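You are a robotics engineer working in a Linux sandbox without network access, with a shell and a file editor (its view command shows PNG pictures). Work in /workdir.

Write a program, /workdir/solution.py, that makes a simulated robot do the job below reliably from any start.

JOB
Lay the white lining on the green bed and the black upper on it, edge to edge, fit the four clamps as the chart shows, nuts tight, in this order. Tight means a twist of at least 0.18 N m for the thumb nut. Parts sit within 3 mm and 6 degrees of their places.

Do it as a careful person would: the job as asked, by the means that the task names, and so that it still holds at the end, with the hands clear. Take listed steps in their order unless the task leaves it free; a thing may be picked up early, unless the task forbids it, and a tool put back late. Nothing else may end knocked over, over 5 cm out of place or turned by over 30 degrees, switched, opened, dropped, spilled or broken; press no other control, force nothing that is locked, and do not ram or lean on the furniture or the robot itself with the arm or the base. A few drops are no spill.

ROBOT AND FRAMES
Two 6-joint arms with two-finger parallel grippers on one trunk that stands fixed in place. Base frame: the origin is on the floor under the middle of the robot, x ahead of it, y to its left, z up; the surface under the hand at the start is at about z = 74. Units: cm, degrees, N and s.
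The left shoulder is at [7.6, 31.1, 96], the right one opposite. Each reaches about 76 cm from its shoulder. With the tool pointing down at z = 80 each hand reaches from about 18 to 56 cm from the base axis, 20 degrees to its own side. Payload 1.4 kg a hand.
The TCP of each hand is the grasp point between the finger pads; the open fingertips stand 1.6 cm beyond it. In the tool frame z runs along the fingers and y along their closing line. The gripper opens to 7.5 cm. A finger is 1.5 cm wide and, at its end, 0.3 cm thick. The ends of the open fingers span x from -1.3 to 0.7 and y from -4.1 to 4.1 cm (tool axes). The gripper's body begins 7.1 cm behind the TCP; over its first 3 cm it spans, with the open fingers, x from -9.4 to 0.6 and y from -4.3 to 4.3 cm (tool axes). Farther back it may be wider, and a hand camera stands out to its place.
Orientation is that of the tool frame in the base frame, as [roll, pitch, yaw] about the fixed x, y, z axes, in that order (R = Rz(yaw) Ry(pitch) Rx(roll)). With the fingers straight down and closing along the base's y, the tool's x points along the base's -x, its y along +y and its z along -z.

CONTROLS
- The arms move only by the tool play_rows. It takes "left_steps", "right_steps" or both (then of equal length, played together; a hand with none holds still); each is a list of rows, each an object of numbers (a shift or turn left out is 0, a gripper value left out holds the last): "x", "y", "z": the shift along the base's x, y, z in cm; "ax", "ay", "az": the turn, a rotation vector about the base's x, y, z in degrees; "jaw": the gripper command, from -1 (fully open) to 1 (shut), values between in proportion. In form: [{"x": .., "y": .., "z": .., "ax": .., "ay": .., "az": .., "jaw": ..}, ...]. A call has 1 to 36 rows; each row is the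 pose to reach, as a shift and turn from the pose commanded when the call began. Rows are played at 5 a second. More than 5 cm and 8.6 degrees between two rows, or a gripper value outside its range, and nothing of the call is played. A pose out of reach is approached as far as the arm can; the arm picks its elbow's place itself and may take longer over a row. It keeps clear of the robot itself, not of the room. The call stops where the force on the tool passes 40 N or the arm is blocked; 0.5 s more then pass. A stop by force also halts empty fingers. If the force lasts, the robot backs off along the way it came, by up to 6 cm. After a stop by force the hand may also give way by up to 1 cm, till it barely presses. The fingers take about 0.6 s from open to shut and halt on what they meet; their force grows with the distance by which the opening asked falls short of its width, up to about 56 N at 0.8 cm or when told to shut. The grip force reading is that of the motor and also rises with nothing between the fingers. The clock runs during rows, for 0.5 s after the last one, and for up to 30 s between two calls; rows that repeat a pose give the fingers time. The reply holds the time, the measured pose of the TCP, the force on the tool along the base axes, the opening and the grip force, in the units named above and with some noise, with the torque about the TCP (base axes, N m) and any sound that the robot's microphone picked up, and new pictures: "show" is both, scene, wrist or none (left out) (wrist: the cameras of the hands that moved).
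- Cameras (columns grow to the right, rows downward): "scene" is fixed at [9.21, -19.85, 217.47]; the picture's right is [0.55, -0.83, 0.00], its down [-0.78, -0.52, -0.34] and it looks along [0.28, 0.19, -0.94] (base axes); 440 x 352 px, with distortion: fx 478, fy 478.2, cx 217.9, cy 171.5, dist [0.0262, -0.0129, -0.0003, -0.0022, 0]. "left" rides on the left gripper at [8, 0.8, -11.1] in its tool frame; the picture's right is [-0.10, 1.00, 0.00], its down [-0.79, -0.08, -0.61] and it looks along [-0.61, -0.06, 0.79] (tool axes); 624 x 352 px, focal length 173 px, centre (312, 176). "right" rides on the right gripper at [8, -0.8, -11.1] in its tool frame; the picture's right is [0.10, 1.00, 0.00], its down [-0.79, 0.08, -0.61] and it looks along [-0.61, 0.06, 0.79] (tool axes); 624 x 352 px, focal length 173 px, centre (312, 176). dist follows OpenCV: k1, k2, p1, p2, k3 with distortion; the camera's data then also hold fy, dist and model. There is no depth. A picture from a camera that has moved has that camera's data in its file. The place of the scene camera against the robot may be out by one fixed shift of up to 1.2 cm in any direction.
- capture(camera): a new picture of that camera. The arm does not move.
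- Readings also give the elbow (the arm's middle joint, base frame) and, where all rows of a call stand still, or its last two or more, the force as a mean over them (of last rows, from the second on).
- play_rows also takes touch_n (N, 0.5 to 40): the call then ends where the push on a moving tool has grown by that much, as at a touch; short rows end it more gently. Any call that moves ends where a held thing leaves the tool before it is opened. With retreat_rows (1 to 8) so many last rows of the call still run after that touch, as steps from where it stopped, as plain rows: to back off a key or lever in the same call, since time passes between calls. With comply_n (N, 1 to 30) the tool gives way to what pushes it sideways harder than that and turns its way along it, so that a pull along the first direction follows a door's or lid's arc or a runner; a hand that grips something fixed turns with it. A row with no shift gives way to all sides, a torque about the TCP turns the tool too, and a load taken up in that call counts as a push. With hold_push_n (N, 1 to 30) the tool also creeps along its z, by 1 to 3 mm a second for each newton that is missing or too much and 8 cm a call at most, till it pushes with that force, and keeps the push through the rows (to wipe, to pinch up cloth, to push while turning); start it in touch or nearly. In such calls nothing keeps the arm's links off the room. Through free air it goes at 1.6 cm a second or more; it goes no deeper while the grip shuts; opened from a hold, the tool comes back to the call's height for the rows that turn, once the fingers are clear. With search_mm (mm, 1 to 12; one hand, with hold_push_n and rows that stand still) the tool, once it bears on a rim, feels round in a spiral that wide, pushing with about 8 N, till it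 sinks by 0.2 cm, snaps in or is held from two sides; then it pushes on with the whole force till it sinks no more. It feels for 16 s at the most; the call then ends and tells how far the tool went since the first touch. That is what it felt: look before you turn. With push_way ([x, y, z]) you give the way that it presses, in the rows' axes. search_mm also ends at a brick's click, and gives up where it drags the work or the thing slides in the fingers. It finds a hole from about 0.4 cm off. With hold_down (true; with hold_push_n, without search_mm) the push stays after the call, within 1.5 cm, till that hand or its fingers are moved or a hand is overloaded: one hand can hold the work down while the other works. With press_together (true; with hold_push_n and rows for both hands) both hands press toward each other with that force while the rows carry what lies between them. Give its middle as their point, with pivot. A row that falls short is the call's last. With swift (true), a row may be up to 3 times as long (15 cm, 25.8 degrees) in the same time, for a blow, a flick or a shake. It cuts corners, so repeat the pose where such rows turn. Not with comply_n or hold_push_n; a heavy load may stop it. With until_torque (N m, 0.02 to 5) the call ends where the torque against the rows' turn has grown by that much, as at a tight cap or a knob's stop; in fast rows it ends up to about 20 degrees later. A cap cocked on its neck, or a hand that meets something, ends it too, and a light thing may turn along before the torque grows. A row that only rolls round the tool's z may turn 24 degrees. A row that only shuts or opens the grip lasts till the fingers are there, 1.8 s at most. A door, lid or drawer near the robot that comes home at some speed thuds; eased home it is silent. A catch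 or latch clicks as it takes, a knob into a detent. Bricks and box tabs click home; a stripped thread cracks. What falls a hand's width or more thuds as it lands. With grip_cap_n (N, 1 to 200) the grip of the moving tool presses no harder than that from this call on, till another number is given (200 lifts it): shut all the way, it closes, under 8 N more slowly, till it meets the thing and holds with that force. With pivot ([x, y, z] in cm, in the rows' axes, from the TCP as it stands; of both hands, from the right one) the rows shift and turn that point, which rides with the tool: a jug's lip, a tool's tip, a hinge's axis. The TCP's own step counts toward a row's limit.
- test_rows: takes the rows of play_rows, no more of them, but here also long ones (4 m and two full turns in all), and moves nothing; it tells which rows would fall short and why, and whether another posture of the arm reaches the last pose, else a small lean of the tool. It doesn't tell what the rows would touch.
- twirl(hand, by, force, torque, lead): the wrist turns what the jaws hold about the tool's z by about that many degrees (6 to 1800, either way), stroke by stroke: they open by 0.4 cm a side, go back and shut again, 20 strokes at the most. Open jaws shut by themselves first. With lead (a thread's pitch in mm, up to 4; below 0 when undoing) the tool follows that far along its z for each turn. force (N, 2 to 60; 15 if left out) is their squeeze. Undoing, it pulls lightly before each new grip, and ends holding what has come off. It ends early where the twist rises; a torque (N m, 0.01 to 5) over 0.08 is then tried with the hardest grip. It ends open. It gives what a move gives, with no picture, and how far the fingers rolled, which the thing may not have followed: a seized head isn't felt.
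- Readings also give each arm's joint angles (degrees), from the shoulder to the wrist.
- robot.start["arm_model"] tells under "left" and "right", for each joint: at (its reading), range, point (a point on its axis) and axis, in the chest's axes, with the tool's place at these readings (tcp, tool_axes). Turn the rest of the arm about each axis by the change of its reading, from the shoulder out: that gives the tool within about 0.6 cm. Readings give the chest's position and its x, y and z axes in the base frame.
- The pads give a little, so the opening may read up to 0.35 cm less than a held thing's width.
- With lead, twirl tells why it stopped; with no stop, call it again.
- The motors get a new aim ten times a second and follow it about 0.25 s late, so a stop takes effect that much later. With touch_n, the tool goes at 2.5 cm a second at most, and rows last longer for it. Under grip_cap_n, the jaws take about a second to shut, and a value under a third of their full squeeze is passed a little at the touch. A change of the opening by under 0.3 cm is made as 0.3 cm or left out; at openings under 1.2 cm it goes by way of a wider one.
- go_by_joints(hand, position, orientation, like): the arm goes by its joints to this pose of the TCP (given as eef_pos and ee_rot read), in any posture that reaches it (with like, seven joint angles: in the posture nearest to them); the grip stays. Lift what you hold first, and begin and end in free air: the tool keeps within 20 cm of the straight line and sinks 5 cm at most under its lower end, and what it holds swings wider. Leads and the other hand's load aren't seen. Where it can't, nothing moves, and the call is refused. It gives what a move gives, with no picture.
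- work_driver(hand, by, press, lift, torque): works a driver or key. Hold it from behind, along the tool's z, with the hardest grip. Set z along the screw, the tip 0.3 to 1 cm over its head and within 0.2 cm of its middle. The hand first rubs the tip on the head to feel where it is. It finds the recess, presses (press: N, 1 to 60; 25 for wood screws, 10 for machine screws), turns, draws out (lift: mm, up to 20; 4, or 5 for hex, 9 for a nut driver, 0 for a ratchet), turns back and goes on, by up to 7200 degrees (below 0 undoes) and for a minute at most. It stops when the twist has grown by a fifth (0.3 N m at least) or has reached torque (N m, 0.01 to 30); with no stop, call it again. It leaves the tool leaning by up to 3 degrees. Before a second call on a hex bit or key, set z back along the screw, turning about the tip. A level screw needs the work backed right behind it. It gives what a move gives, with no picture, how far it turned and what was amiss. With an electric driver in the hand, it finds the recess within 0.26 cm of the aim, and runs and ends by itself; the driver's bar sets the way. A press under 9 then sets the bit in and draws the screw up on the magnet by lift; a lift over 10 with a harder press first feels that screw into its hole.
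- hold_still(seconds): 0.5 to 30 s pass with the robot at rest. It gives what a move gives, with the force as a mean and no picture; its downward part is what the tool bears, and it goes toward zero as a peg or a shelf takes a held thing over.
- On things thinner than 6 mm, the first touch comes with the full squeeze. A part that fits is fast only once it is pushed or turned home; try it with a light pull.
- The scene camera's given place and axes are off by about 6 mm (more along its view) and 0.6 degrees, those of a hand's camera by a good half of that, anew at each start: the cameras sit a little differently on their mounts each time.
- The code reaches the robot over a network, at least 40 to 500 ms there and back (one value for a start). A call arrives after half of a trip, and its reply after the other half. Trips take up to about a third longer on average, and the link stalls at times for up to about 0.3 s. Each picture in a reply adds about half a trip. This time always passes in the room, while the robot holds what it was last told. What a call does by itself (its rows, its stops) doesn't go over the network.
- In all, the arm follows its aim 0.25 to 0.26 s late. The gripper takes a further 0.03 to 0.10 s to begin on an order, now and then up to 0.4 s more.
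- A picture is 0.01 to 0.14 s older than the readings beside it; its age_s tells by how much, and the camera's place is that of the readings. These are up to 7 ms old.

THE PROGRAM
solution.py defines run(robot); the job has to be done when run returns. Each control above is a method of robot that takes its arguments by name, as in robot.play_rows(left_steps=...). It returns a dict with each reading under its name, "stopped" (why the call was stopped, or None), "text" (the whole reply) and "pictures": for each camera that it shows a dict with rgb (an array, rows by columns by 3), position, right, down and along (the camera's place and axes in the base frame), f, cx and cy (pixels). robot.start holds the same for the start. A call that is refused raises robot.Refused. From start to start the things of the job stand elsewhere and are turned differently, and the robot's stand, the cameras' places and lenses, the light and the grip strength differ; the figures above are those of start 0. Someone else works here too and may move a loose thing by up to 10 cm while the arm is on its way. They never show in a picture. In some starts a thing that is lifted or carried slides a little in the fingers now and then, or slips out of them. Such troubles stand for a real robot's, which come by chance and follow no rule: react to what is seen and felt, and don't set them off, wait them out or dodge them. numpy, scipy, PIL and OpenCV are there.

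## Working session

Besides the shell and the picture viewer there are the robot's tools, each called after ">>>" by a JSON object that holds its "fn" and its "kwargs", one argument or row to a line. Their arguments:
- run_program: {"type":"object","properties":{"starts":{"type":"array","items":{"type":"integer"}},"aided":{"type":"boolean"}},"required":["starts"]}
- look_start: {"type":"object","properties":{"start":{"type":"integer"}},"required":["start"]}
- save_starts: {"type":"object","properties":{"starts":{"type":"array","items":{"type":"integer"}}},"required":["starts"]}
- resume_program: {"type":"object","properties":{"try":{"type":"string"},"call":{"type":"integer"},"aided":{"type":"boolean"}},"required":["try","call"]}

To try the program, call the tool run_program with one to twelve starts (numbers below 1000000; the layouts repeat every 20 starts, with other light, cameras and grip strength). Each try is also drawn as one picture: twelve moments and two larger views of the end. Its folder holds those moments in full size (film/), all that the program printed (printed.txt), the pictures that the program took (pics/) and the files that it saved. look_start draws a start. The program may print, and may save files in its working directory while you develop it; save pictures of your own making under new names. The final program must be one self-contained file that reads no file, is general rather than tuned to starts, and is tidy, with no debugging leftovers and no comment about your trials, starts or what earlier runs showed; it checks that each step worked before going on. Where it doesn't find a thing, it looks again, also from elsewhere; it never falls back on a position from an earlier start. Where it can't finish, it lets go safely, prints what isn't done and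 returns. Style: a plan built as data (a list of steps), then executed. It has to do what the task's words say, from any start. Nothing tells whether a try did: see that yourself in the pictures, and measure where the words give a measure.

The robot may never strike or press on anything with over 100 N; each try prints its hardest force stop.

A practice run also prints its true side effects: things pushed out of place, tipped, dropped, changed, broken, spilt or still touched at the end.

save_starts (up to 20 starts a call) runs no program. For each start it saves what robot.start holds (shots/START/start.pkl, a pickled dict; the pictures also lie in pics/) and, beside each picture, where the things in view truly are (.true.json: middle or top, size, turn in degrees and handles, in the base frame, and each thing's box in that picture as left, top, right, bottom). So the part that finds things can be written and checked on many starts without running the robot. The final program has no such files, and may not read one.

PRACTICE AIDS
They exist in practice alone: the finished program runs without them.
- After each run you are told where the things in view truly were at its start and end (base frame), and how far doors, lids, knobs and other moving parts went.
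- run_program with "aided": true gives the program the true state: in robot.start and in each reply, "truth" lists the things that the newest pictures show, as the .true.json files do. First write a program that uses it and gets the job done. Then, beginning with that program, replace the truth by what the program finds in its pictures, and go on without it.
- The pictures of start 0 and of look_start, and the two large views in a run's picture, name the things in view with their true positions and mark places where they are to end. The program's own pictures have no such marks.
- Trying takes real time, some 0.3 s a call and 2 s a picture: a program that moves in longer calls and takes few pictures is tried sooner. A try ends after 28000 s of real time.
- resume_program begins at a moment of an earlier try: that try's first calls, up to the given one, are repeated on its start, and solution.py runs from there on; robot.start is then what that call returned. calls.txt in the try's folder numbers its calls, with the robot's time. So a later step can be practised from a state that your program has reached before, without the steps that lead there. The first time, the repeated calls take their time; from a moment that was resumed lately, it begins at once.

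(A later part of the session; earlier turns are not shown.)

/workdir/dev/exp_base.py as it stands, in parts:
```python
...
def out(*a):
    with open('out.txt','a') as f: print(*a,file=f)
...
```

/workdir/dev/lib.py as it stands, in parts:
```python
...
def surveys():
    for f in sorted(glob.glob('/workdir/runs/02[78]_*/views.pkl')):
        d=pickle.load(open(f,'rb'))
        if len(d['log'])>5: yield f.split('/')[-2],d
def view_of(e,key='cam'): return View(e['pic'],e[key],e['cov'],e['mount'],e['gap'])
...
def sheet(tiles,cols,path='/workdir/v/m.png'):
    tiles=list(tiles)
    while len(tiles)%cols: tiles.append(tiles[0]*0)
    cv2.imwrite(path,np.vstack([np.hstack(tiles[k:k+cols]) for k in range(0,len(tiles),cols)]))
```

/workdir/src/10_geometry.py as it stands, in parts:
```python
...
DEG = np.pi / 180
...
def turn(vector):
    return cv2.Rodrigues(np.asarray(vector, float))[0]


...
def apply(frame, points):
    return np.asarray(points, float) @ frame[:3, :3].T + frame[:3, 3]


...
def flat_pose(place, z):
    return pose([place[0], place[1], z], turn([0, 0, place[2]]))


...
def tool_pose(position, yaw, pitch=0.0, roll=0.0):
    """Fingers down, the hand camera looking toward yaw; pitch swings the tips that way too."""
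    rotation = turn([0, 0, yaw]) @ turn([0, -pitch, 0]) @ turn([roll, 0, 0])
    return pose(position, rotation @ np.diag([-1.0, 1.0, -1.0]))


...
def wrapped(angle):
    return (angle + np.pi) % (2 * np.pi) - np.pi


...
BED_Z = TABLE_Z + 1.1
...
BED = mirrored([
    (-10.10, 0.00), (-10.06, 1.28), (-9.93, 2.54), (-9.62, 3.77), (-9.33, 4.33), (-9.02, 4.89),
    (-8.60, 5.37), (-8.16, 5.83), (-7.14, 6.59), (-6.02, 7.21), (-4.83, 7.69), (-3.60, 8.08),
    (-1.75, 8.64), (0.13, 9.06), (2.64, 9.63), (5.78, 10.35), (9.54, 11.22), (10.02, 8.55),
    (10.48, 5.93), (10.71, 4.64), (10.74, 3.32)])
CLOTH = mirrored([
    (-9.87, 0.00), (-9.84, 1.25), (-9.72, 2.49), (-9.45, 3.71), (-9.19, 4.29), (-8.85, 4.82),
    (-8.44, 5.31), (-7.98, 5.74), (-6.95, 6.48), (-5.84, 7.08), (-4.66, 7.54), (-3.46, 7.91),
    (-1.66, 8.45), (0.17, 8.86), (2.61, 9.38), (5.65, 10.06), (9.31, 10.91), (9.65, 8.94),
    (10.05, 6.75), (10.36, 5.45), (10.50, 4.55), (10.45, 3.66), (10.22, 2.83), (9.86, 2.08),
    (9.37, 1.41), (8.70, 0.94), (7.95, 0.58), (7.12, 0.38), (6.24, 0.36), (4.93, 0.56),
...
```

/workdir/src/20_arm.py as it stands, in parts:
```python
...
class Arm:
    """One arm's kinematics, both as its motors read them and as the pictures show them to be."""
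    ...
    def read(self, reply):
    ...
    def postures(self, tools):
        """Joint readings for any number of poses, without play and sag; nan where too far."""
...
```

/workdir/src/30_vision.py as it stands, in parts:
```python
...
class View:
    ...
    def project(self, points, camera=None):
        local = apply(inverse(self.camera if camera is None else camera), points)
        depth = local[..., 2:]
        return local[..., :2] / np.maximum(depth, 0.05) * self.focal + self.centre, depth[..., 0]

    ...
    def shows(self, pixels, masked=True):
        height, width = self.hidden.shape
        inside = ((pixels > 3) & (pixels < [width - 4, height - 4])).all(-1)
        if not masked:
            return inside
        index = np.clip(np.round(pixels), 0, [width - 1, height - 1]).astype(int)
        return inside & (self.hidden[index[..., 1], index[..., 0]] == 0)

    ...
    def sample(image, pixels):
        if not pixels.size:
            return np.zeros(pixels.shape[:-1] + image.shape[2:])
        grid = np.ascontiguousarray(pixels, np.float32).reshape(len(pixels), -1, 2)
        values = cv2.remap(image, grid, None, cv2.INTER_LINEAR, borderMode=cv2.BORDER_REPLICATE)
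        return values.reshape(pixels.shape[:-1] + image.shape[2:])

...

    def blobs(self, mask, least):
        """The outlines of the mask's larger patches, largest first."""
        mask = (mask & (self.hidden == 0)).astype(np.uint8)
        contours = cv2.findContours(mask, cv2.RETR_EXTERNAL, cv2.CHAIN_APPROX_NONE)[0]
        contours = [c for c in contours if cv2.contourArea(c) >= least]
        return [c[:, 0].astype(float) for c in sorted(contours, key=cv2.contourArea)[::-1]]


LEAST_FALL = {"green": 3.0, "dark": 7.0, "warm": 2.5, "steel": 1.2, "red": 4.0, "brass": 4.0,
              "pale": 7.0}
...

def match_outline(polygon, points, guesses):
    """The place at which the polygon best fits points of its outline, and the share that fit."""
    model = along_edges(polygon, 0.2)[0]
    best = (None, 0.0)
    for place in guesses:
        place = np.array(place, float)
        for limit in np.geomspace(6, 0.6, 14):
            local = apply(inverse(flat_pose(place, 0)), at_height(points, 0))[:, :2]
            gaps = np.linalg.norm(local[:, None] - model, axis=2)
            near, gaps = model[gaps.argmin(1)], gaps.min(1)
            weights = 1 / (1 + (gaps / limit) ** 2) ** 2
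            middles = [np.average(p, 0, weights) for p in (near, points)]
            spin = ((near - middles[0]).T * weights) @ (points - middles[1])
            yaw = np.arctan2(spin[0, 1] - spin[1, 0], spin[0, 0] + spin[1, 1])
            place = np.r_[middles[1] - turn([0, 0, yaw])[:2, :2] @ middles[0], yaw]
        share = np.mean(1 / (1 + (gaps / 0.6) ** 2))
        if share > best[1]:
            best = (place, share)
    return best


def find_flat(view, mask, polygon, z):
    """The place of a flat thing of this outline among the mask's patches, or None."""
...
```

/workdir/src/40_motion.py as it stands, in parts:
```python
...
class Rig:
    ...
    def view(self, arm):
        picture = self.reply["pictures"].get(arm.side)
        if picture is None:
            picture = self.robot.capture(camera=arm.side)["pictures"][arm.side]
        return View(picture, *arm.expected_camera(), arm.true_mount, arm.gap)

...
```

```bash
cd /workdir && cat dev/survey.py dev/e8.py dev/e9.py dev/e10.py dev/e11.py dev/e5.py dev/layouts.py; python3 dev/layouts.py 2>&1 | head -60
```

```text
import pickle,time,traceback
np.set_printoptions(precision=2,suppress=True,linewidth=200)
def out(*a):
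    with open('out.txt','a') as f: print(*a,file=f)
def joint_way(arm,goal):
    q1=arm.postures(goal);q0=arm.joints;n=int(max(np.abs(q1-q0).max()/(9*DEG),1))+1
    return [arm.true_chain(q)[0] for q in np.linspace(q0,q1,n+1)[1:-1]]+[goal]
def run(robot):
    rig=Rig(robot);L,R=rig.arms['left'],rig.arms['right'];log=[]
    tr=robot.start['truth'];c=[t for t in tr if 'lining' in t['name']][0]['centre'];P=np.array([c[0]+2.5,c[1]-31.48,0])
    def look(arm,tag,first=False):
        v=rig.view(arm)
        if len(arm.finger_sightings)<4 and arm.gap>7: rig.see_fingers(arm,v);v=rig.view(arm)
        e=dict(tag=tag,side=arm.side,pic=rig.reply['pictures'][arm.side],prior=v.camera,cov=v.covariance,mount=v.mount,gap=arm.gap,truth=rig.reply['truth'],P=P,joints=arm.joints,play=arm.play)
        if first:
            pl=find_flat(v,green_mask(v),BED,BED_Z);out('first',pl-P if pl is not None else None);v.camera=flat_pose(P,0)@inverse(flat_pose(pl,0))@v.camera
        b=[Body(flat_pose(P,BED_Z),BED_OUTLINE,'green'),Body(flat_pose(P,PLATE_Z),PLATE_OUTLINE,'steel')]
        C0=v.camera;cov=v.covariance
        fit(v,b[:1],(10,6,4) if first or len(arm.sightings)<3 else (4,));v.covariance=cov
        C,inf=fit(v,b,(3,2.5))
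        if b[0].matched>20: arm.sightings.append((arm.joints,arm.play,C,inf));arm.calibrate()
        else: v.camera=C0
        d=difference(v.camera,C0);out(tag,arm.side,'t%.0f'%rig.reply['time_s'],d[:3],d[3:]/DEG,[(int(x.matched),int(x.in_view)) for x in b])
        e['cam']=v.camera;log.append(e)
    def go(goals,**o):
        ok=rig.go_both({a:joint_way(a,a.eased(g)) for a,g in goals.items()},stride=4.5,**o)
        if not ok: out('STOPPED',rig.reply['stopped'],rig.reply['text'][-300:])
    try:
        go({a:tool_pose([30,a.sign*28,96],0) for a in(L,R)},show='wrist')
        for a in(L,R): look(a,'first',True)
        for a in(L,R):
            for k,(x,y,z,yaw,pi) in enumerate([(0,10,90,-10,0),(-3,8,84,-80,0)]):
                go({a:tool_pose([P[0]+x,P[1]+a.sign*y,z],a.sign*yaw*DEG,pi*DEG)},show='wrist');look(a,'cal')
            go({a:tool_pose([44,P[1]+a.sign*25,97],0,25*DEG)},show='wrist');look(a,'far')
        for k in range(2):
            for a,name in((L,'clamp'),(R,'nut')):
                ts=sorted([t for t in tr if name in t['name']],key=lambda t:-t['centre'][1]*a.sign)
                if len(ts)<=k: continue
                p=np.r_[ts[k]['centre'][:2],80.5];b=a.bearing(p)
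                g=a.eased(tool_pose(p,b,20*DEG));m=a.eased(tool_pose(np.r_[a.points[0,:2]+38*np.array([np.cos(b),np.sin(b)]),86],b,20*DEG))
                go({a:m},gap=4.5);rig.go(a,g,show='wrist');look(a,'close '+name);rig.go(a,m)
        for a in(L,R): out(a.errors[ZERO]/DEG,a.errors[BASE][:3],a.errors[BASE][3:]/DEG,a.errors[MOUNT][:3])
    except Exception: out(traceback.format_exc())
    pickle.dump(dict(log=log,start=robot.start),open('views.pkl','wb'))

def near(rig,n,p): return min(truth(rig,n),key=lambda t:np.linalg.norm(np.array(t['centre'][:2])-p[:2]))
def brief(t): return {k:v for k,v in t.items() if k not in('box','size','name')}
def experiment(robot,rig,L,R,P,tr):
    rig.go(R,tool_pose([36,-30,88],0),gap=7.5)
    a=L
    rig.go(a,tool_pose([44,34,88],40*DEG),show='wrist');cl=near(rig,'clamp',np.array([55.5,37.9]));out(brief(cl))
    yaw=wrapped(cl['yaw']*DEG+np.pi)
    F=flat_pose([*cl['centre'][:2],yaw],TABLE_Z);G=a.eased(tool_pose(apply(F,[-0.8,0,TIP+0.4]),yaw))
    rig.go(a,a.eased(shifted(G,[0,0,3])),hold=1,gap=4.5,show='wrist');say(rig,a,'over');out(brief(near(rig,'clamp',a.tool[:3,3])))
    rig.go(a,G,stride=1,hold=1);say(rig,a,'down')
    rig.stay(a,gap=0,hold=1,show='wrist');say(rig,a,'shut')
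    rig.go(a,a.eased(shifted(a.tool,[-2,0,5])),tool_pose([38,20,84],0),show='wrist');say(rig,a,'lifted')
    t=near(rig,'clamp',a.tool[:3,3]);out(brief(t))
    Hc=flat_pose([*t['centre'][:2],t['yaw']*DEG+np.pi],t['centre'][2]-0.8);H=inverse(a.tool)@Hc;out(H)
    seat=flat_pose(P,0)@flat_pose(SEATS[2],0);out('seat',seat[:2,3])
    goal=lambda z:shifted(seat,[0,0,z])@inverse(H)
    rig.go(a,goal(STUD_TOP_Z+3),goal(STUD_TOP_Z+0.7),hold=1,show='wrist');say(rig,a,'hover');out(brief(near(rig,'clamp',a.tool[:3,3])),(a.tool@H)[:3,3]);snap(rig,P,tr)
    ok=rig.trim(a,seat,H,show='wrist');say(rig,a,'trim %s'%ok);out(brief(near(rig,'clamp',a.tool[:3,3])),(a.tool@H)[:3,3]);snap(rig,P,tr)
    rig.stay(a,hold=10,hold_push_n=8,search_mm=4,show='wrist');say(rig,a,'search');out(brief(near(rig,'clamp',a.tool[:3,3])),(a.tool@H)[:3,3]);snap(rig,P,tr)

def near(rig,n,p): return min(truth(rig,n),key=lambda t:np.linalg.norm(np.array(t['centre'][:2])-p[:2]))
def brief(t): return {k:v for k,v in t.items() if k not in('box','size','name')}
def pick(rig,a,xy,yaw):
    rig.go(a,tool_pose([*xy,80],yaw),gap=4.5,show='wrist');t=near(rig,'nut',np.array(xy));out(brief(t))
    G=tool_pose([*t['centre'][:2],TABLE_Z+TIP+0.35],yaw)
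    rig.go(a,G,stride=1,hold=1);say(rig,a,'down');rig.trim(a,G,within=0.15,tries=2);say(rig,a,'trim')
    rig.stay(a,gap=0,hold=1);say(rig,a,'shut')
    rig.go(a,shifted(a.tool,[0,0,6]),show='wrist');say(rig,a,'lifted')
    t=near(rig,'nut',a.tool[:3,3]);out(brief(t));H=inverse(a.tool)@flat_pose([*t['centre'][:2],yaw],t['centre'][2]-0.7);out(H[:3,3]);return H
def experiment(robot,rig,L,R,P,tr):
    a=L;a.follow_push(8)
    rig.go(a,shifted(a.tool,[0,0,0.1]),pressing=True);say(rig,a,'ease')
    rig.stay(a,gap=3.5,hold=1);say(rig,a,'open')
    rig.go(a,shifted(a.tool,[0,0,4]),stride=1.5);say(rig,a,'up')
    rig.go(a,tool_pose([38,36,88],0),gap=7.5)
    a=R;H=pick(rig,a,[52.1,-35.3],0)
    S=flat_pose([28,0,60*DEG],TABLE_Z)@inverse(H)
    rig.go(a,shifted(S,[0,0,6]),shifted(S,[0,0,1]));rig.go(a,shifted(S,[0,0,-0.1]),stride=0.5);say(rig,a,'put');rig.stay(a,gap=4.5,hold=1);rig.go(a,shifted(S,[0,0,6]),tool_pose([34,-30,88],0))
    a=L;H=pick(rig,a,[28,0],-50*DEG)
    b=a.bearing(np.array([45.8,11]));seat=flat_pose([45.8,10.98,b+105*DEG],0)
    goal=lambda z:shifted(seat,[0,0,z])@inverse(H)
    rig.go(a,goal(STUD_TOP_Z+4),goal(STUD_TOP_Z+0.7),hold=1,show='wrist');say(rig,a,'hover');t=near(rig,'nut',a.tool[:3,3]);out(brief(t),(a.tool@H)[:3,3])
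    e=np.r_[np.array(t['centre'][:2])-(a.tool@H)[:2,3],0];seat=shifted(seat,-e)
    ok=rig.trim(a,seat,H);rig.stay(a,show='wrist');say(rig,a,'trim %s'%ok);out(brief(near(rig,'nut',a.tool[:3,3])),(a.tool@H)[:3,3]);tr['H']=H;tr['seat']=seat;snap(rig,P,tr)

def near(rig,n,p): return min(truth(rig,n),key=lambda t:np.linalg.norm(np.array(t['centre'][:2])-p[:2]))
def brief(t): return {k:v for k,v in t.items() if k not in('box','size','name')}
def experiment(robot,rig,L,R,P,tr):
    a=L;H=pose([0,0,0],np.diag([-1.,1,-1]))
    def N(): rig.stay(a,show='wrist');out('     ',brief(near(rig,'nut',a.tool[:3,3])),'held',(a.tool@H)[:3,3])
    c=np.array([45.72,10.8,76.82]);b=a.bearing(c);y0=yaw_of(a.tool)
    def at(yaw,z): return tool_pose([c[0],c[1],z],yaw)
    def arc(y0,y1,z,st=21):
        n=int(np.ceil(abs(y1-y0)/(st*DEG)));return [at(y0+(y1-y0)*(k+1)/n,z) for k in range(n)]
    z=78.7
    def stroke(y0,y1,z,gap,hold,st=21,**o):
        aims,runs=rig.route(a,arc(y0,y1,z,st),3.5,True);ok=rig.play({a:[a.aim]+aims},gap=gap,hold=hold,swift=True,**o)
        if gap>3: a.infer_aim(runs)
    c[:2]=45.85,10.88
    y1=-30*DEG;stroke(y0,y1,z,4,0);say(rig,a,'back');y0=y1;N()
    rig.stay(a,gap=0,hold=1);say(rig,a,'shut')
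    for k in range(12):
        y0-=(2 if k<6 else 8)*DEG;rig.go(a,at(y0,z),pressing=True,hold=2);say(rig,a,'tight lag %.1f'%(a.lag[5]/DEG))
        if k%2:N()
    rig.stay(a,gap=4,hold=1);rig.go(a,at(y0,z+4));N()

def near(rig,n,p): return min(truth(rig,n),key=lambda t:np.linalg.norm(np.array(t['centre'][:2])-p[:2]))
def experiment(robot,rig,L,R,P,tr):
    a=L;H=tr['H'];seat=tr['seat'];stud=np.array([45.8,10.85])
    def N(tag):
        say(rig,a,tag);t=near(rig,'nut',a.tool[:3,3]);out('     nut',np.array(t['centre'][:2])-stud,t['centre'][2]-0.7,t['tilt'],t['yaw'],'held',(a.tool@H)[:3,3]-seat[:3,3])
    for off in (0.45,0.33,0.24,0.16,0.08):
        S=shifted(seat,[off,0,0])
        goal=lambda z,d=0:shifted(S,[0,0,z])@flat_pose([0,0,d*DEG],0)@inverse(H)
        rig.go(a,goal(STUD_TOP_Z+1.5),goal(STUD_TOP_Z+0.6));rig.trim(a,S,H,within=0.05);say(rig,a,'hover %.2f'%off)
        rig.play({a:[shifted(a.aim,[0,0,-k*0.4]) for k in range(1,5)]},hold=2,show='wrist');N('down')
        rig.go(a,*[goal(STUD_TOP_Z-0.9,-d) for d in range(7,92,7)],pressing=True,show='wrist');N('turned')
        z0=a.tool[2,3]
        rig.go(a,goal(STUD_TOP_Z+1.2,-91),stride=0.5,pressing=True,hold=2,show='wrist');N('pulled')
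        if a.tool[2,3]-z0<0.5: out('ENGAGED',off);break

def experiment(robot,rig,L,R,P,tr):
    F=flat_pose(P,BED_Z+0.2)
    def tips(x,y,z,yaw=0,pitch=0): return F@tool_pose([x,y,z],yaw,pitch)@inverse(TIPS)
    a=L
    rig.go(a,a.eased(tips(-8.4,0,4,0,10*DEG)),tips(-8.4,0,0.6,0,10*DEG),gap=4)
    rig.stay(a,hold=6,hold_push_n=4);say(rig,a,'press')
    rig.stay(a,hold=2,hold_push_n=4,gap=5,show='wrist');say(rig,a,'spread');T(rig,P)
    rig.go(a,tips(-8.4,0,2,0,10*DEG),tips(-8.2,0,3,0,42*DEG),gap=5,show='wrist');say(rig,a,'lean');T(rig,P)
    rig.go(a,tips(-8.2,0,0.4,0,42*DEG))
    rig.stay(a,hold=6,hold_push_n=5,push_way=[0,0,-1],hold_down=True,show='both');say(rig,a,'pin');T(rig,P);snap(rig,P,tr)
    a=R;yaw=90*DEG;gap=4.5;xp=-3.6;push=6
    c=np.array(tr['junior upper']['centre']);g=np.array([c[0]-1,c[1],TABLE_Z])
    def at(x,z,tilt=0): return nudged(tool_pose(g+[x,0,TIP+z],yaw),np.r_[0,0,0,0,-tilt*DEG,0])
    rig.go(a,at(xp,3),at(xp,0.6),gap=gap);say(rig,a,'above')
    rig.stay(a,hold=7,hold_push_n=push);say(rig,a,'push')
    rig.stay(a,hold=2,hold_push_n=push,gap=0,show='wrist');say(rig,a,'pinch');T(rig,c-[1,0,0])
    xf=xp+gap/2;H=10.5-xf
    rig.go(a,at(xp,2),at(xp+4,9,15),at(10,H+3.5,25),hold=1);say(rig,a,'lift')
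    g[:]=[P[0],P[1],BED_Z+0.2]
    rig.go(a,at(10.5,H+2.5,25),hold=3,show='wrist');say(rig,a,'over');T(rig,P);snap(rig,P,tr)
    rig.go(a,at(10,H-0.5,25),at(7,H-4,18),hold=1,stride=1.5,show='wrist');say(rig,a,'touch');T(rig,P)
    rig.go(a,at(xf+4,3,3),at(xf+2,1.3,0),at(xf,1.0),hold=1,stride=1,show='both');say(rig,a,'down');T(rig,P);snap(rig,P,tr)
    for k in range(2):
        c=np.array(truth(rig,'upper')[0]['own_corners'])[:2,:2];l=np.array(truth(rig,'lining')[0]['own_corners'])[:2,:2]
        ang=lambda c:np.arctan2(*(c[1]-c[0])*[-1,1])
        D=flat_pose([*l.mean(0),ang(l)],0)@inverse(flat_pose([*c.mean(0),ang(c)],0))
        rig.trim(a,D@a.tool@TIPS,TIPS,LEVEL_WRIST,tries=3);rig.stay(a,show='wrist');say(rig,a,'trim');T(rig,P)
    snap(rig,P,tr)
    rig.stay(a,hold=7,hold_push_n=4,show='wrist');say(rig,a,'press');T(rig,P)
    rig.go(L,tips(-8.6,0,2,0,42*DEG),tips(-12,12,8,0,20*DEG),tool_pose([30,36,90],0))
    aims=[shifted(a.aim,[-k*gap/2/5,0,0]) for k in range(1,6)]
    rows=[row_to(x,a.aim,(k+1)*gap/5) for k,x in enumerate(aims)]
    a.aim=aims[-1];rig.read(robot.play_rows(right_steps=rows,hold_push_n=4,show='wrist'));say(rig,a,'open');T(rig,P)
    rig.go(a,shifted(a.tool,[0,0,3]),a.eased(at(0,10)),show='wrist');say(rig,a,'look');T(rig,P);snap(rig,P,tr)
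import json,glob,numpy as np
for S in range(20):
    d={}
    for f in glob.glob(f'shots/{S}/pics/*.true.json'):
        j=json.load(open(f)); j=j if isinstance(j,list) else j.get('things',j)
        for t in j: d[(t['name'],tuple(np.round(t['centre'][:2])))]=t
    c=[t for t in d.values() if 'lining' in t['name']][0]['centre'];P=(c[0]+2.5,c[1]-31.48)
    s='%2d P(%.0f,%.0f) '%(S,*P)
    for t in d.values():
        x,y=t['centre'][:2]
        r=[np.hypot(x-6,y-k*30) for k in(1,-1)];k=int(np.argmin(r));b=np.degrees(np.arctan2(y-(30,-30)[k],x-6))
        if 'clamp' in t['name']:
            yaw=t.get('turn',t.get('yaw_deg',t.get('yaw')));
            s+=' C(%.0f,%.0f)%s%.0f/%+.0f'%(x,y,'LR'[k],r[k],(yaw+180-b+180)%360-180)
    for t in d.values():
        x,y=t['centre'][:2]
        r=[np.hypot(x-6,y-k*30) for k in(1,-1)];k=int(np.argmin(r))
        if 'nut' in t['name']: s+=' N(%.0f,%.0f)%s%.0f'%(x,y,'LR'[k],r[k])
    print(s)
 0 P(43,-0)  C(56,38)L50/+88 C(68,33)L62/+35 C(62,7)L61/-14 C(55,22)L49/+136 N(56,-24)R50 N(60,-45)R56 N(65,-9)R62 N(52,-35)R46
 1 P(33,-0)  C(63,26)L58/+163 C(52,20)L48/-105 C(52,8)L51/-168 C(45,30)L39/+123 N(42,-22)R37 N(51,-6)R51 N(44,-38)R39 N(55,-39)R50
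 2 P(43,-10)  C(60,-1)R61/+47 C(54,19)L49/-5 C(75,24)L69/-107 C(58,12)L55/-150 N(69,-46)R65 N(56,-30)R50 N(54,-52)R53 N(60,-22)R54
 3 P(43,-0)  C(58,8)L56/-96 C(53,32)L47/-82 C(76,34)L71/+116 C(63,35)L57/+83 N(39,-47)R37 N(58,-18)R53 N(60,-32)R54 N(54,-37)R49
 4 P(33,-10)  C(51,14)L48/+144 C(46,7)L47/-174 C(49,-0)R53/-59 C(52,26)L47/+178 N(53,-43)R49 N(43,-50)R42 N(45,-32)R39 N(45,-44)R41
 5 P(33,-0)  C(47,28)L41/+24 C(60,34)L54/+137 C(50,12)L48/+5 C(52,35)L46/+34 N(47,-6)R47 N(50,-42)R46 N(49,-30)R43 N(50,-24)R45
 6 P(38,-0)  C(54,27)L48/-23 C(56,4)L57/-80 C(48,30)L42/+83 C(58,13)L55/-68 N(62,-36)R56 N(54,-11)R52 N(58,-28)R53 N(54,-28)R48
 7 P(38,-5)  C(50,18)L45/-171 C(55,12)L52/-9 C(54,28)L48/-20 C(56,-10)R54/+56 N(71,-33)R65 N(56,-38)R50 N(47,-46)R45 N(57,-21)R52
 8 P(33,-10)  C(49,12)L47/+138 C(42,10)L41/+126 C(47,24)L41/+116 C(52,1)L55/-48 N(56,-41)R51 N(46,-54)R46 N(52,-28)R46 N(49,-44)R45
 9 P(38,-0)  C(74,35)L68/+159 C(52,24)L47/-105 C(62,31)L56/+166 C(55,-0)R57/-103 N(46,-20)R42 N(55,-12)R52 N(64,-33)R58 N(56,-19)R51
10 P(33,5)  C(46,27)L41/+119 C(43,37)L38/-133 C(49,16)L46/+97 C(52,42)L48/+5 N(49,2)L52 N(52,-27)R46 N(57,-22)R52 N(49,-45)R46
11 P(33,-10)  C(46,25)L41/+41 C(42,17)L38/+119 C(50,-4)R51/+126 C(49,-25)R44/-159 N(48,-44)R45 N(52,-12)R49 N(49,-49)R47 N(47,-37)R41
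12 P(33,-5)  C(58,23)L53/-73 C(48,22)L43/+139 C(51,-2)R53/+166 C(51,14)L48/-53 N(58,-35)R52 N(63,-38)R58 N(49,-15)R45 N(49,-27)R43
13 P(38,-0)  C(62,17)L57/+80 C(52,17)L48/-165 C(50,40)L45/+2 C(68,36)L63/+54 N(54,-30)R49 N(54,-4)R55 N(55,-11)R53 N(46,-21)R41
14 P(33,-0)  C(54,24)L48/-168 C(63,25)L58/-51 C(48,-5)R48/+146 C(44,26)L38/-56 N(43,-45)R40 N(64,-32)R58 N(49,-34)R43 N(42,-22)R37
15 P(38,-0)  C(48,32)L43/+30 C(52,19)L47/-26 C(62,25)L56/-167 C(54,10)L52/-171 N(53,-16)R49 N(43,-46)R40 N(47,-23)R42 N(54,-24)R48
16 P(33,-0)  C(48,29)L42/-48 C(50,10)L48/+67 C(49,18)L44/+83 C(49,2)L51/+144 N(48,-11)R46 N(40,-44)R37 N(53,-28)R47 N(47,-22)R42
17 P(38,-0)  C(50,41)L45/+116 C(60,29)L54/+64 C(49,32)L43/+149 C(52,16)L48/+154 N(64,-30)R58 N(47,-30)R41 N(52,-7)R52 N(50,-21)R45
18 P(33,-0)  C(52,14)L49/+142 C(50,34)L44/+93 C(61,24)L55/+123 C(46,24)L41/+7 N(48,-5)R49 N(56,-38)R50 N(44,-36)R39 N(49,-15)R46
19 P(33,5)  C(44,27)L38/+44 C(67,32)L61/-97 C(53,32)L47/-109 C(50,17)L46/+68 N(53,-37)R48 N(50,-4)R51 N(43,-23)R38 N(49,-19)R45
```

View /workdir/start0/pics/000_scene.png

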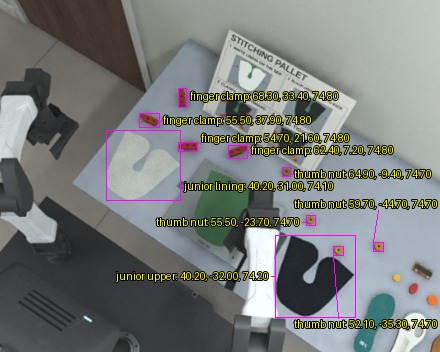

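```bash
cd /workdir && python3 - <<'EOF'
import re
s=open('src/30_vision.py').read()
i=s.index('def match_outline(')
s=s[:i]+'''def find_flat(view, image, polygon, z, middle, reach, yaws=np.arange(0, 360, 10) * DEG):
    """Where, within reach of the middle, a flat shape stands out best as bright in the image.

    The image is laid out on the plane, and the shape's inside is compared with a band round it.
    Gives the place, or None if nothing stands out.
    """
    cell, half = 0.5, 32
    runs = np.arange(-int(reach / cell) - half, int(reach / cell) + half + 1) * cell
    grid = np.stack(np.meshgrid(middle[0] + runs, middle[1] + runs), -1)
    pixels, depth = view.project(np.dstack([grid, np.full(grid.shape[:2], z)]))
    seen = (view.shows(pixels) & (depth > 3)).astype(np.float32)
    values = view.sample(image, pixels)
    layers = cv2.merge([seen, seen * values, seen * values ** 2])
    best = (1.0, None)
    for yaw in yaws:
        corners = polygon @ turn([0, 0, yaw])[:2, :2].T / cell + half
        shape = cv2.fillPoly(np.zeros((2 * half + 1,) * 2, np.float32),
                             [np.round(corners * 16).astype(np.int32)], 1, shift=4)
        share, means, variance = 1, [], 0.05 ** 2
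        for area in (shape - cv2.erode(shape, np.ones((9, 9))),
                     cv2.dilate(shape, np.ones((7, 7))) - shape):
            sums = cv2.filter2D(layers, -1, area / area.sum())[half:-half, half:-half]
            count = np.maximum(sums[..., 0], 1e-3)
            means.append(sums[..., 1] / count)
            variance = variance + np.maximum(sums[..., 2] / count - means[-1] ** 2, 0)
            share = np.minimum(share, count)
        score = (means[0] - means[1]) / np.sqrt(variance) * np.clip(2.5 * share - 0.5, 0, 1)
        if score.max() > best[0]:
            where = np.unravel_index(score.argmax(), score.shape)
            best = (score.max(), np.r_[grid[half:-half, half:-half][where], yaw])
    find_flat.score = best[0]
    return best[1]
'''
i=s.index('    def blobs(');j=s.index('LEAST_FALL')
s=s[:i]+'''    def tint(self, channel):
        """A colour channel as a share of the brightness, so that shadows count for little."""
        if channel == "dark":
            return -np.log(12 - self.channels["dark"]) / 2
        return self.channels[channel] / (12 - self.channels["dark"])


'''+s[j:]
open('src/30_vision.py','w').write(s)
EOF
cat > dev/t_flat.py <<'EOF'
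exec(open('/workdir/dev/lib.py').read())
for name,d in surveys():
    P=d['log'][0]['P']
    for e in d['log']:
        if e['tag']!='first': continue
        v=view_of(e,'prior');s=name+' '+e['side'];t=time.time()
        for what,ch,poly,z,true in(('bed','green',BED,BED_Z,P),('lin','warm',CLOTH,74.1,P+[-3.5,31.48,0]),('upp','dark',CLOTH,74.2,P+[-3.5,-31.52,0])):
            if what!='bed': v=view_of(e,'cam')
            pl=find_flat(v,v.tint(ch),poly,z,[38,0] if what=='bed' else [38,30*(1 if e['side']=='left' else -1)],30)
            s+=' | %s %.1f %s'%(what,find_flat.score,None if pl is None else np.r_[(pl-true)[:2],wrapped(pl[2])/DEG].round(1))
        print(s,'%.1fs'%(time.time()-t))
EOF
python3 dev/t_flat.py; python3 - <<'EOF'
import json,glob
for f in glob.glob('/workdir/shots/1/pics/*scene.true.json'):
    j=json.load(open(f)); j=j if isinstance(j,list) else j.get('things',j)
    for t in j: print(t)
EOF
```

```text
027_start3 left | bed 1.9 [ 1.8 -2.   0. ] | lin 1.6 [0.3 0.  0. ] | upp 1.0 None 1.0s
027_start3 right | bed 3.0 [-0.7  0.5  0. ] | lin 1.2 [  4.3 -31.    0. ] | upp 2.2 [-0.2  0.5  0. ] 1.0s
028_start13 left | bed 2.7 [-0.7 -1.5  0. ] | lin 1.5 [0.3 0.  0. ] | upp 1.0 None 1.0s
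028_start13 right | bed 2.8 [ 1.3 -0.   0. ] | lin 1.2 [  3.8 -31.    0. ] | upp 2.3 [-0.2  0.5  0. ] 1.0s
028_start2 left | bed 1.6 [-1.2  0.5 10. ] | lin 1.4 [-0.2  0.   0. ] | upp 1.0 None 1.0s
028_start2 right | bed 2.0 [-0.7 -2.   0. ] | lin 1.6 [  3.8 -31.    0. ] | upp 2.8 [0.3 0.  0. ] 1.0s
028_start27 left | bed 2.8 [-1.2 -1.   0. ] | lin 1.6 [0.3 0.  0. ] | upp 1.0 None 1.0s
028_start27 right | bed 1.7 [  3.3   2.5 -10. ] | lin 1.5 [  3.8 -30.5   0. ] | upp 2.5 [-0.2  0.5  0. ] 1.0s
028_start30 left | bed 2.4 [0.3 0.5 0. ] | lin 1.6 [0.3 0.  0. ] | upp 1.3 [ 3.8 31.   0. ] 1.1s
028_start30 right | bed 2.3 [-0.2 -0.   0. ] | lin 1.0 None | upp 2.3 [-0.2  0.5  0. ] 1.0s
028_start31 left | bed 2.6 [ 0.3 -1.5  0. ] | lin 1.5 [-0.2  0.   0. ] | upp 1.0 None 1.0s
028_start31 right | bed 2.9 [-1.7  0.5  0. ] | lin 1.4 [  3.8 -31.    0. ] | upp 2.9 [-0.2  0.   0. ] 1.0s
028_start34 left | bed 1.6 [ 4.8 -2.5 10. ] | lin 1.5 [0.3 0.  0. ] | upp 1.0 None 1.0s
028_start34 right | bed 2.0 [-2.7 -0.5  0. ] | lin 1.3 [  3.8 -31.    0. ] | upp 2.6 [-0.2  0.   0. ] 1.0s
028_start9 left | bed 1.6 [-0.7  2.   0. ] | lin 1.6 [0.3 0.  0. ] | upp 1.0 None 1.0s
028_start9 right | bed 2.1 [-0.2 -2.   0. ] | lin 1.2 [  3.8 -31.    0. ] | upp 2.3 [-0.2  0.5  0. ] 1.0s
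{'name': 'junior lining', 'centre': [30.2, 31.0, 74.1], 'corners': [[21.4, 36.9, 74.1], [21.4, 25.1, 74.1], [38.5, 20.1, 74.1], [38.5, 41.9, 74.1]], 'top_z': 74.2, 'own_corners': [[38.5, 20.1, 74.1], [38.5, 41.9, 74.1], [20.4, 35.8, 74.1], [20.4, 26.2, 74.1]], 'lies_open': 1.0, 'box': [82, 161, 154, 222]}
{'name': 'junior upper', 'centre': [30.2, -32.0, 74.2], 'corners': [[21.4, -26.1, 74.2], [21.4, -37.9, 74.2], [38.5, -42.9, 74.2], [38.5, -21.1, 74.2]], 'top_z': 74.3, 'own_corners': [[38.5, -42.9, 74.2], [38.5, -21.1, 74.2], [20.4, -27.2, 74.2], [20.4, -36.8, 74.2]], 'lies_open': 1.0, 'box': [272, 218, 342, 295]}
{'name': 'finger clamp', 'centre': [63.4, 26.4, 74.8], 'size': [6.2, 2.2, 1.6], 'yaw': -21.0, 'tilt': 0, 'foot_top_z': [74.0, 75.6], 'box': [157, 96, 173, 111]}
{'name': 'finger clamp', 'centre': [52.5, 20.3, 74.8], 'size': [6.2, 2.2, 1.6], 'yaw': 63.0, 'tilt': 0, 'foot_top_z': [74.0, 75.6]}
{'name': 'finger clamp', 'centre': [51.6, 8.0, 74.8], 'size': [6.2, 2.2, 1.6], 'yaw': -14.0, 'tilt': 0, 'foot_top_z': [74.0, 75.6], 'box': [196, 142, 210, 159]}
{'name': 'finger clamp', 'centre': [45.0, 29.9, 74.8], 'size': [6.2, 2.2, 1.6], 'yaw': -57.0, 'tilt': 0, 'foot_top_z': [74.0, 75.6]}
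{'name': 'thumb nut', 'centre': [41.8, -21.5, 74.7], 'size': [2.6, 2.5, 1.4], 'yaw': 72.0, 'tilt': 0, 'foot_top_z': [74.0, 75.4], 'box': [275, 204, 284, 213]}
{'name': 'thumb nut', 'centre': [51.4, -5.9, 74.7], 'size': [2.6, 2.5, 1.4], 'yaw': -49.0, 'tilt': 0, 'foot_top_z': [74.0, 75.4], 'box': [238, 161, 246, 170]}
{'name': 'thumb nut', 'centre': [43.7, -37.9, 74.7], 'size': [2.6, 2.5, 1.4], 'yaw': 90.0, 'tilt': 0, 'foot_top_z': [74.0, 75.4], 'box': [327, 216, 336, 225]}
{'name': 'thumb nut', 'centre': [54.7, -39.3, 74.7], 'size': [2.6, 2.5, 1.4], 'yaw': -81.0, 'tilt': 0, 'foot_top_z': [74.0, 75.4], 'box': [339, 185, 348, 195]}
{'name': 'left insole', 'centre': [29.3, -53.7, 75.2], 'size': [6.8, 19.1, 0.4], 'yaw': -90.0, 'tilt': 0, 'foot_top_z': [75.0, 75.4], 'box': [359, 252, 379, 318]}
{'name': 'left midsole', 'centre': [29.3, -63.5, 74.7], 'size': [6.8, 19.1, 1.4], 'yaw': -90.0, 'tilt': 0, 'foot_top_z': [74.0, 75.4], 'box': [391, 287, 405, 311]}
{'name': 'side pad', 'centre': [44.5, -53.5, 74.4], 'size': [2.1, 2.1, 0.8], 'yaw': -90.0, 'tilt': 0, 'foot_top_z': [74.0, 74.8], 'box': [376, 232, 384, 239]}
{'name': 'ball pad', 'centre': [44.5, -59.0, 74.4], 'size': [2.1, 3.6, 0.8], 'yaw': -90.0, 'tilt': 0, 'foot_top_z': [74.0, 74.8], 'box': [394, 236, 402, 243]}
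{'name': 'heel cushion', 'centre': [44.5, -65.0, 74.4], 'size': [3.0, 3.0, 0.8], 'yaw': -90.0, 'tilt': 0, 'foot_top_z': [74.0, 74.8]}
{'name': 'shank', 'centre': [50.7, -59.0, 75.2], 'size': [1.4, 5.2, 0.4], 'yaw': 0.0, 'tilt': 0, 'foot_top_z': [75.0, 75.4], 'box': [394, 218, 412, 227]}
```

```bash
cd /workdir && cat > dev/t_tint.py <<'EOF'
exec(open('/workdir/dev/lib.py').read())
tiles=[]
for name,d in surveys():
    P=d['log'][0]['P']
    for e in d['log']:
        if e['tag']!='first' or e['side']!='left': continue
        v=view_of(e)
        F=flat_pose(P+[-3.5,31.48,0],74.1)
        inn=v.sample(v.rgb,v.project(apply(F,[[4,5,0],[4,-5,0],[7,6,0],[7,-6,0]]))[0]).mean(0)
        o=v.sample(v.rgb,v.project(apply(F,[[3,-12,0],[5,-12.5,0],[0,-11,0],[-2,-10.5,0]]))[0]).mean(0)
        pl=v.sample(v.rgb,v.project(apply(flat_pose(P,74.77),[[-4,12,0],[-2,12.5,0],[0,13,0],[7,13,0]]))[0]).mean(0)
        print(name,inn,o,pl)
        if len(tiles)<8: tiles+=[v.rgb[:,:,::-1].astype(np.uint8),cv2.cvtColor(np.clip(128+v.tint('warm')*500,0,255).astype(np.uint8),cv2.COLOR_GRAY2BGR)]
sheet(tiles,2)
EOF
python3 dev/t_tint.py
```

```text
027_start3 [192.28 190.37 177.87] [165.23 169.79 173.45] [134.26 136.58 131.97]
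028_start13 [181.08 171.76 156.39] [158.21 154.36 155.28] [168.28 163.96 156.49]
028_start2 [169.38 173.42 159.81] [181.02 192.4  193.03] [179.37 189.82 180.19]
028_start27 [210.71 217.39 208.4 ] [179.99 192.03 201.03] [194.68 207.12 206.04]
028_start30 [185.43 189.65 181.58] [167.49 178.17 186.77] [201.04 211.64 214.11]
028_start31 [157.28 161.31 151.39] [132.59 140.46 143.75] [157.02 165.47 163.17]
028_start34 [185.69 183.45 168.57] [165.57 170.31 170.25] [207.28 211.35 205.74]
028_start9 [198.49 198.61 187.69] [173.73 180.35 185.84] [158.28 162.66 160.86]
```

View /workdir/v/m.png

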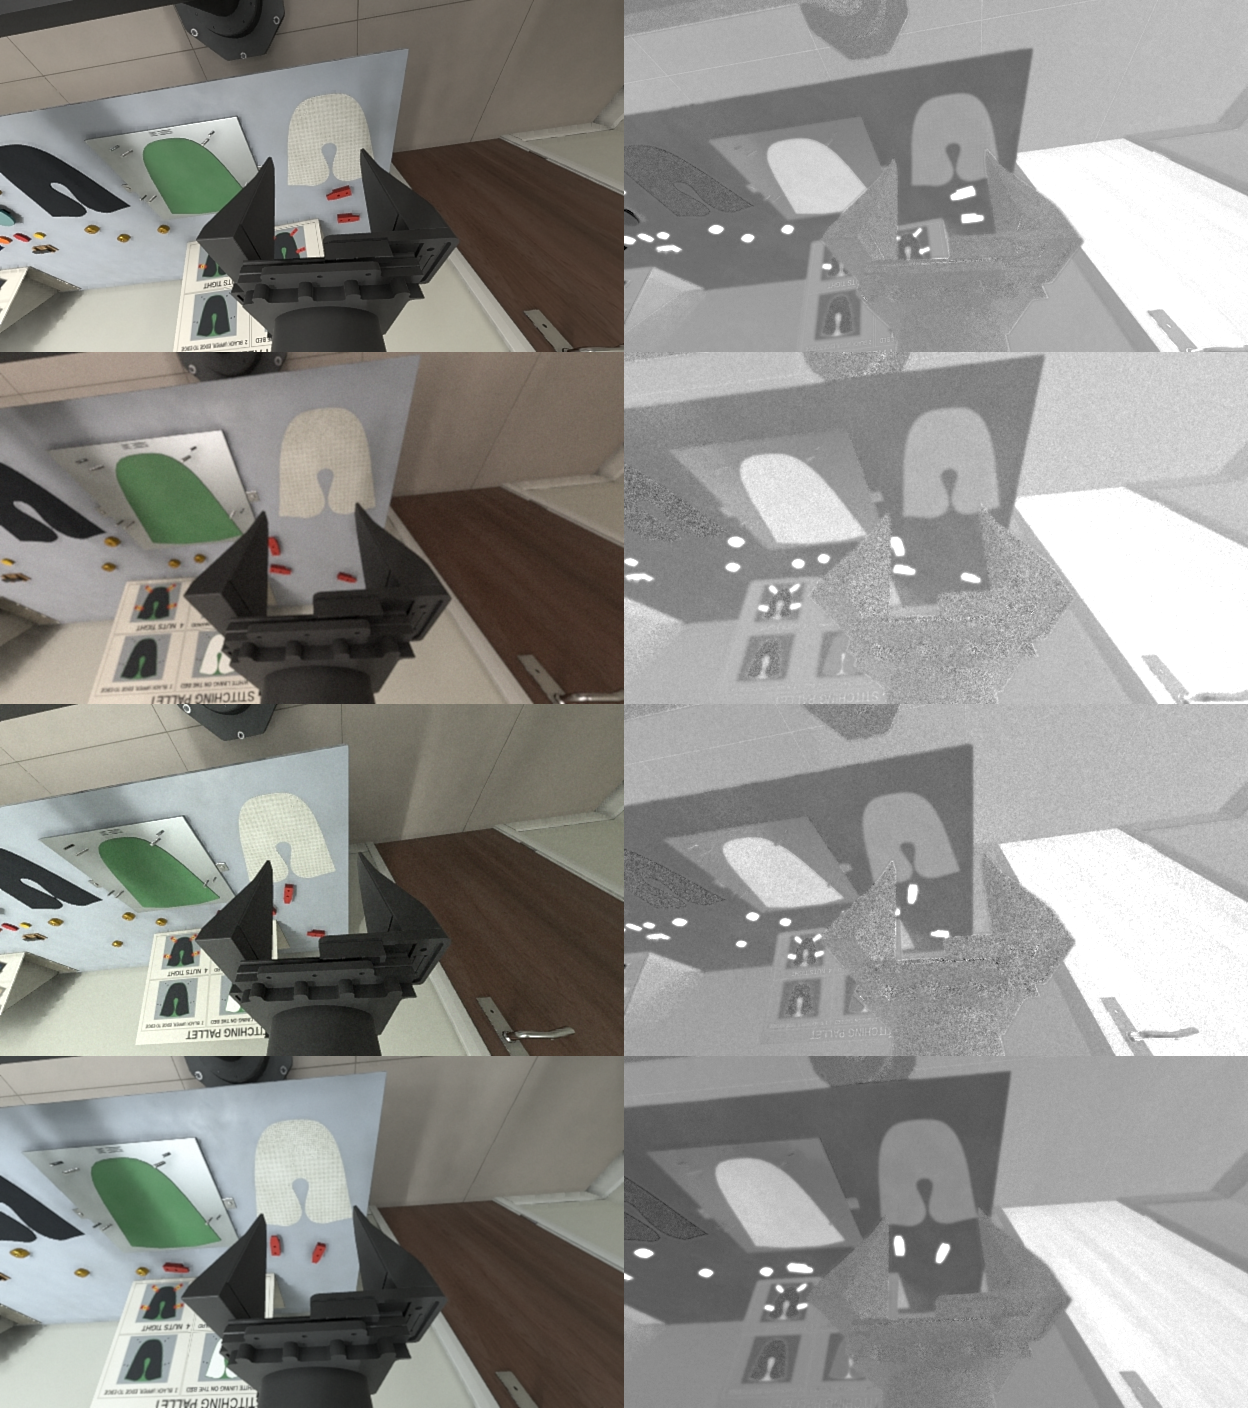

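```bash
cd /workdir && sed -i 's/share, means, variance = 1, \[\], 0.05 \*\* 2/share, means, variance = 1, [], 0.02 ** 2/' src/30_vision.py && python3 - <<'EOF'
exec(open('/workdir/dev/lib.py').read())
st=pickle.load(open('/workdir/shots/1/start.pkl','rb'))
a=Arm(st,'left');print(a.limits/DEG,a.points,a.links,a.wrist_to_tcp)
for yaw in (-90,90,0):
  for x in (18,20,22,24,26):
    print(yaw,x,a.postures(tool_pose([x,31,75.6],yaw*DEG))/DEG)
EOF
grep -n "test_rows" -r runs/*/calls.txt | head -3; python3 - <<'EOF'
import pickle,glob
for f in sorted(glob.glob('/workdir/runs/*/log.pkl')):
    try: L=pickle.load(open(f,'rb'))
    except Exception as e: continue
    for e in L:
        r=e['r']
        if r.get('stopped') or 'reach' in r.get('text','') or 'itself' in r.get('text',''):
            print(f.split('/')[-2],e['name'],r.get('stopped'),[l[:300] for l in r['text'].split('\n') if not l.startswith(('left_','right_','time_s','chest','pictures'))])
EOF
```

```text
[[-148.  173.]
 [ -88.  118.]
 [   2.  175.]
 [ -88.   88.]
 [   2.  178.]
 [-118.  118.]] [[  6.01  29.98  91.89]
 [  7.73  28.95  95.98]
 [ 13.61  25.44 121.47]
 [ 35.2   12.54 123.44]
 [ 38.72  10.45 116.12]
 [ 35.39  12.43 112.51]] [ 4.09+2.j   26.39-0.01j 24.5 -6.j    7.4 -0.j  ] [ 4.4   0.   16.63]
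-90 18 [ 15.75  -1.04 169.15  11.89  90.   -74.25]
-90 20 [ 13.58   3.02 164.93  12.06  90.   -76.42]
-90 22 [ 11.94   6.65 160.57  12.78  90.   -78.06]
-90 24 [ 10.64   9.99 156.11  13.89  90.   -79.36]
-90 26 [  9.6   13.16 151.55  15.29  90.   -80.4 ]
90 18 [-24.31   0.52 167.61  11.87  90.    65.69]
90 20 [-21.17   4.21 163.55  12.24  90.    68.83]
90 22 [-18.72   7.61 159.33  13.06  90.    71.28]
90 24 [-16.76  10.8  154.98  14.22  90.    73.24]
90 26 [-15.16  13.86 150.51  15.64  90.    74.84]
0 18 [ -3.54   6.79 160.39  12.82  90.    -3.54]
0 20 [ -3.16  10.19 155.85  13.97  90.    -3.16]
0 22 [ -2.85  13.39 151.21  15.4   90.    -2.85]
0 24 [ -2.6   16.46 146.49  17.06  90.    -2.6 ]
0 26 [ -2.38  19.45 141.66  18.89  90.    -2.38]Traceback (most recent call last):
  File "<stdin>", line 6, in <module>
TypeError: tuple indices must be integers or slices, not str
```

```bash
cd /workdir && python3 - <<'EOF'
exec(open('/workdir/dev/lib.py').read())
tiles=[]
for name,d in list(surveys())[:4]:
    P=d['log'][0]['P'];F=flat_pose(P,0)
    for e in d['log']:
        if e['tag']!='cal' or e['side']!='left': continue
        v=view_of(e)
        g=np.stack(np.meshgrid(np.arange(-20,20,0.1),np.arange(20,-20,-0.1)),-1)
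        px=v.project(apply(F,np.dstack([g,np.full(g.shape[:2],74.77)])))[0]
        im=v.sample(v.rgb,px)[:,:,::-1].astype(np.uint8).copy()
        for k in range(0,400,50): cv2.line(im,(k,0),(k,6),(0,0,255));cv2.line(im,(0,k),(6,k),(0,0,255))
        tiles.append(im)
sheet(tiles[:6],3)
EOF
```

```text
(no output)
```

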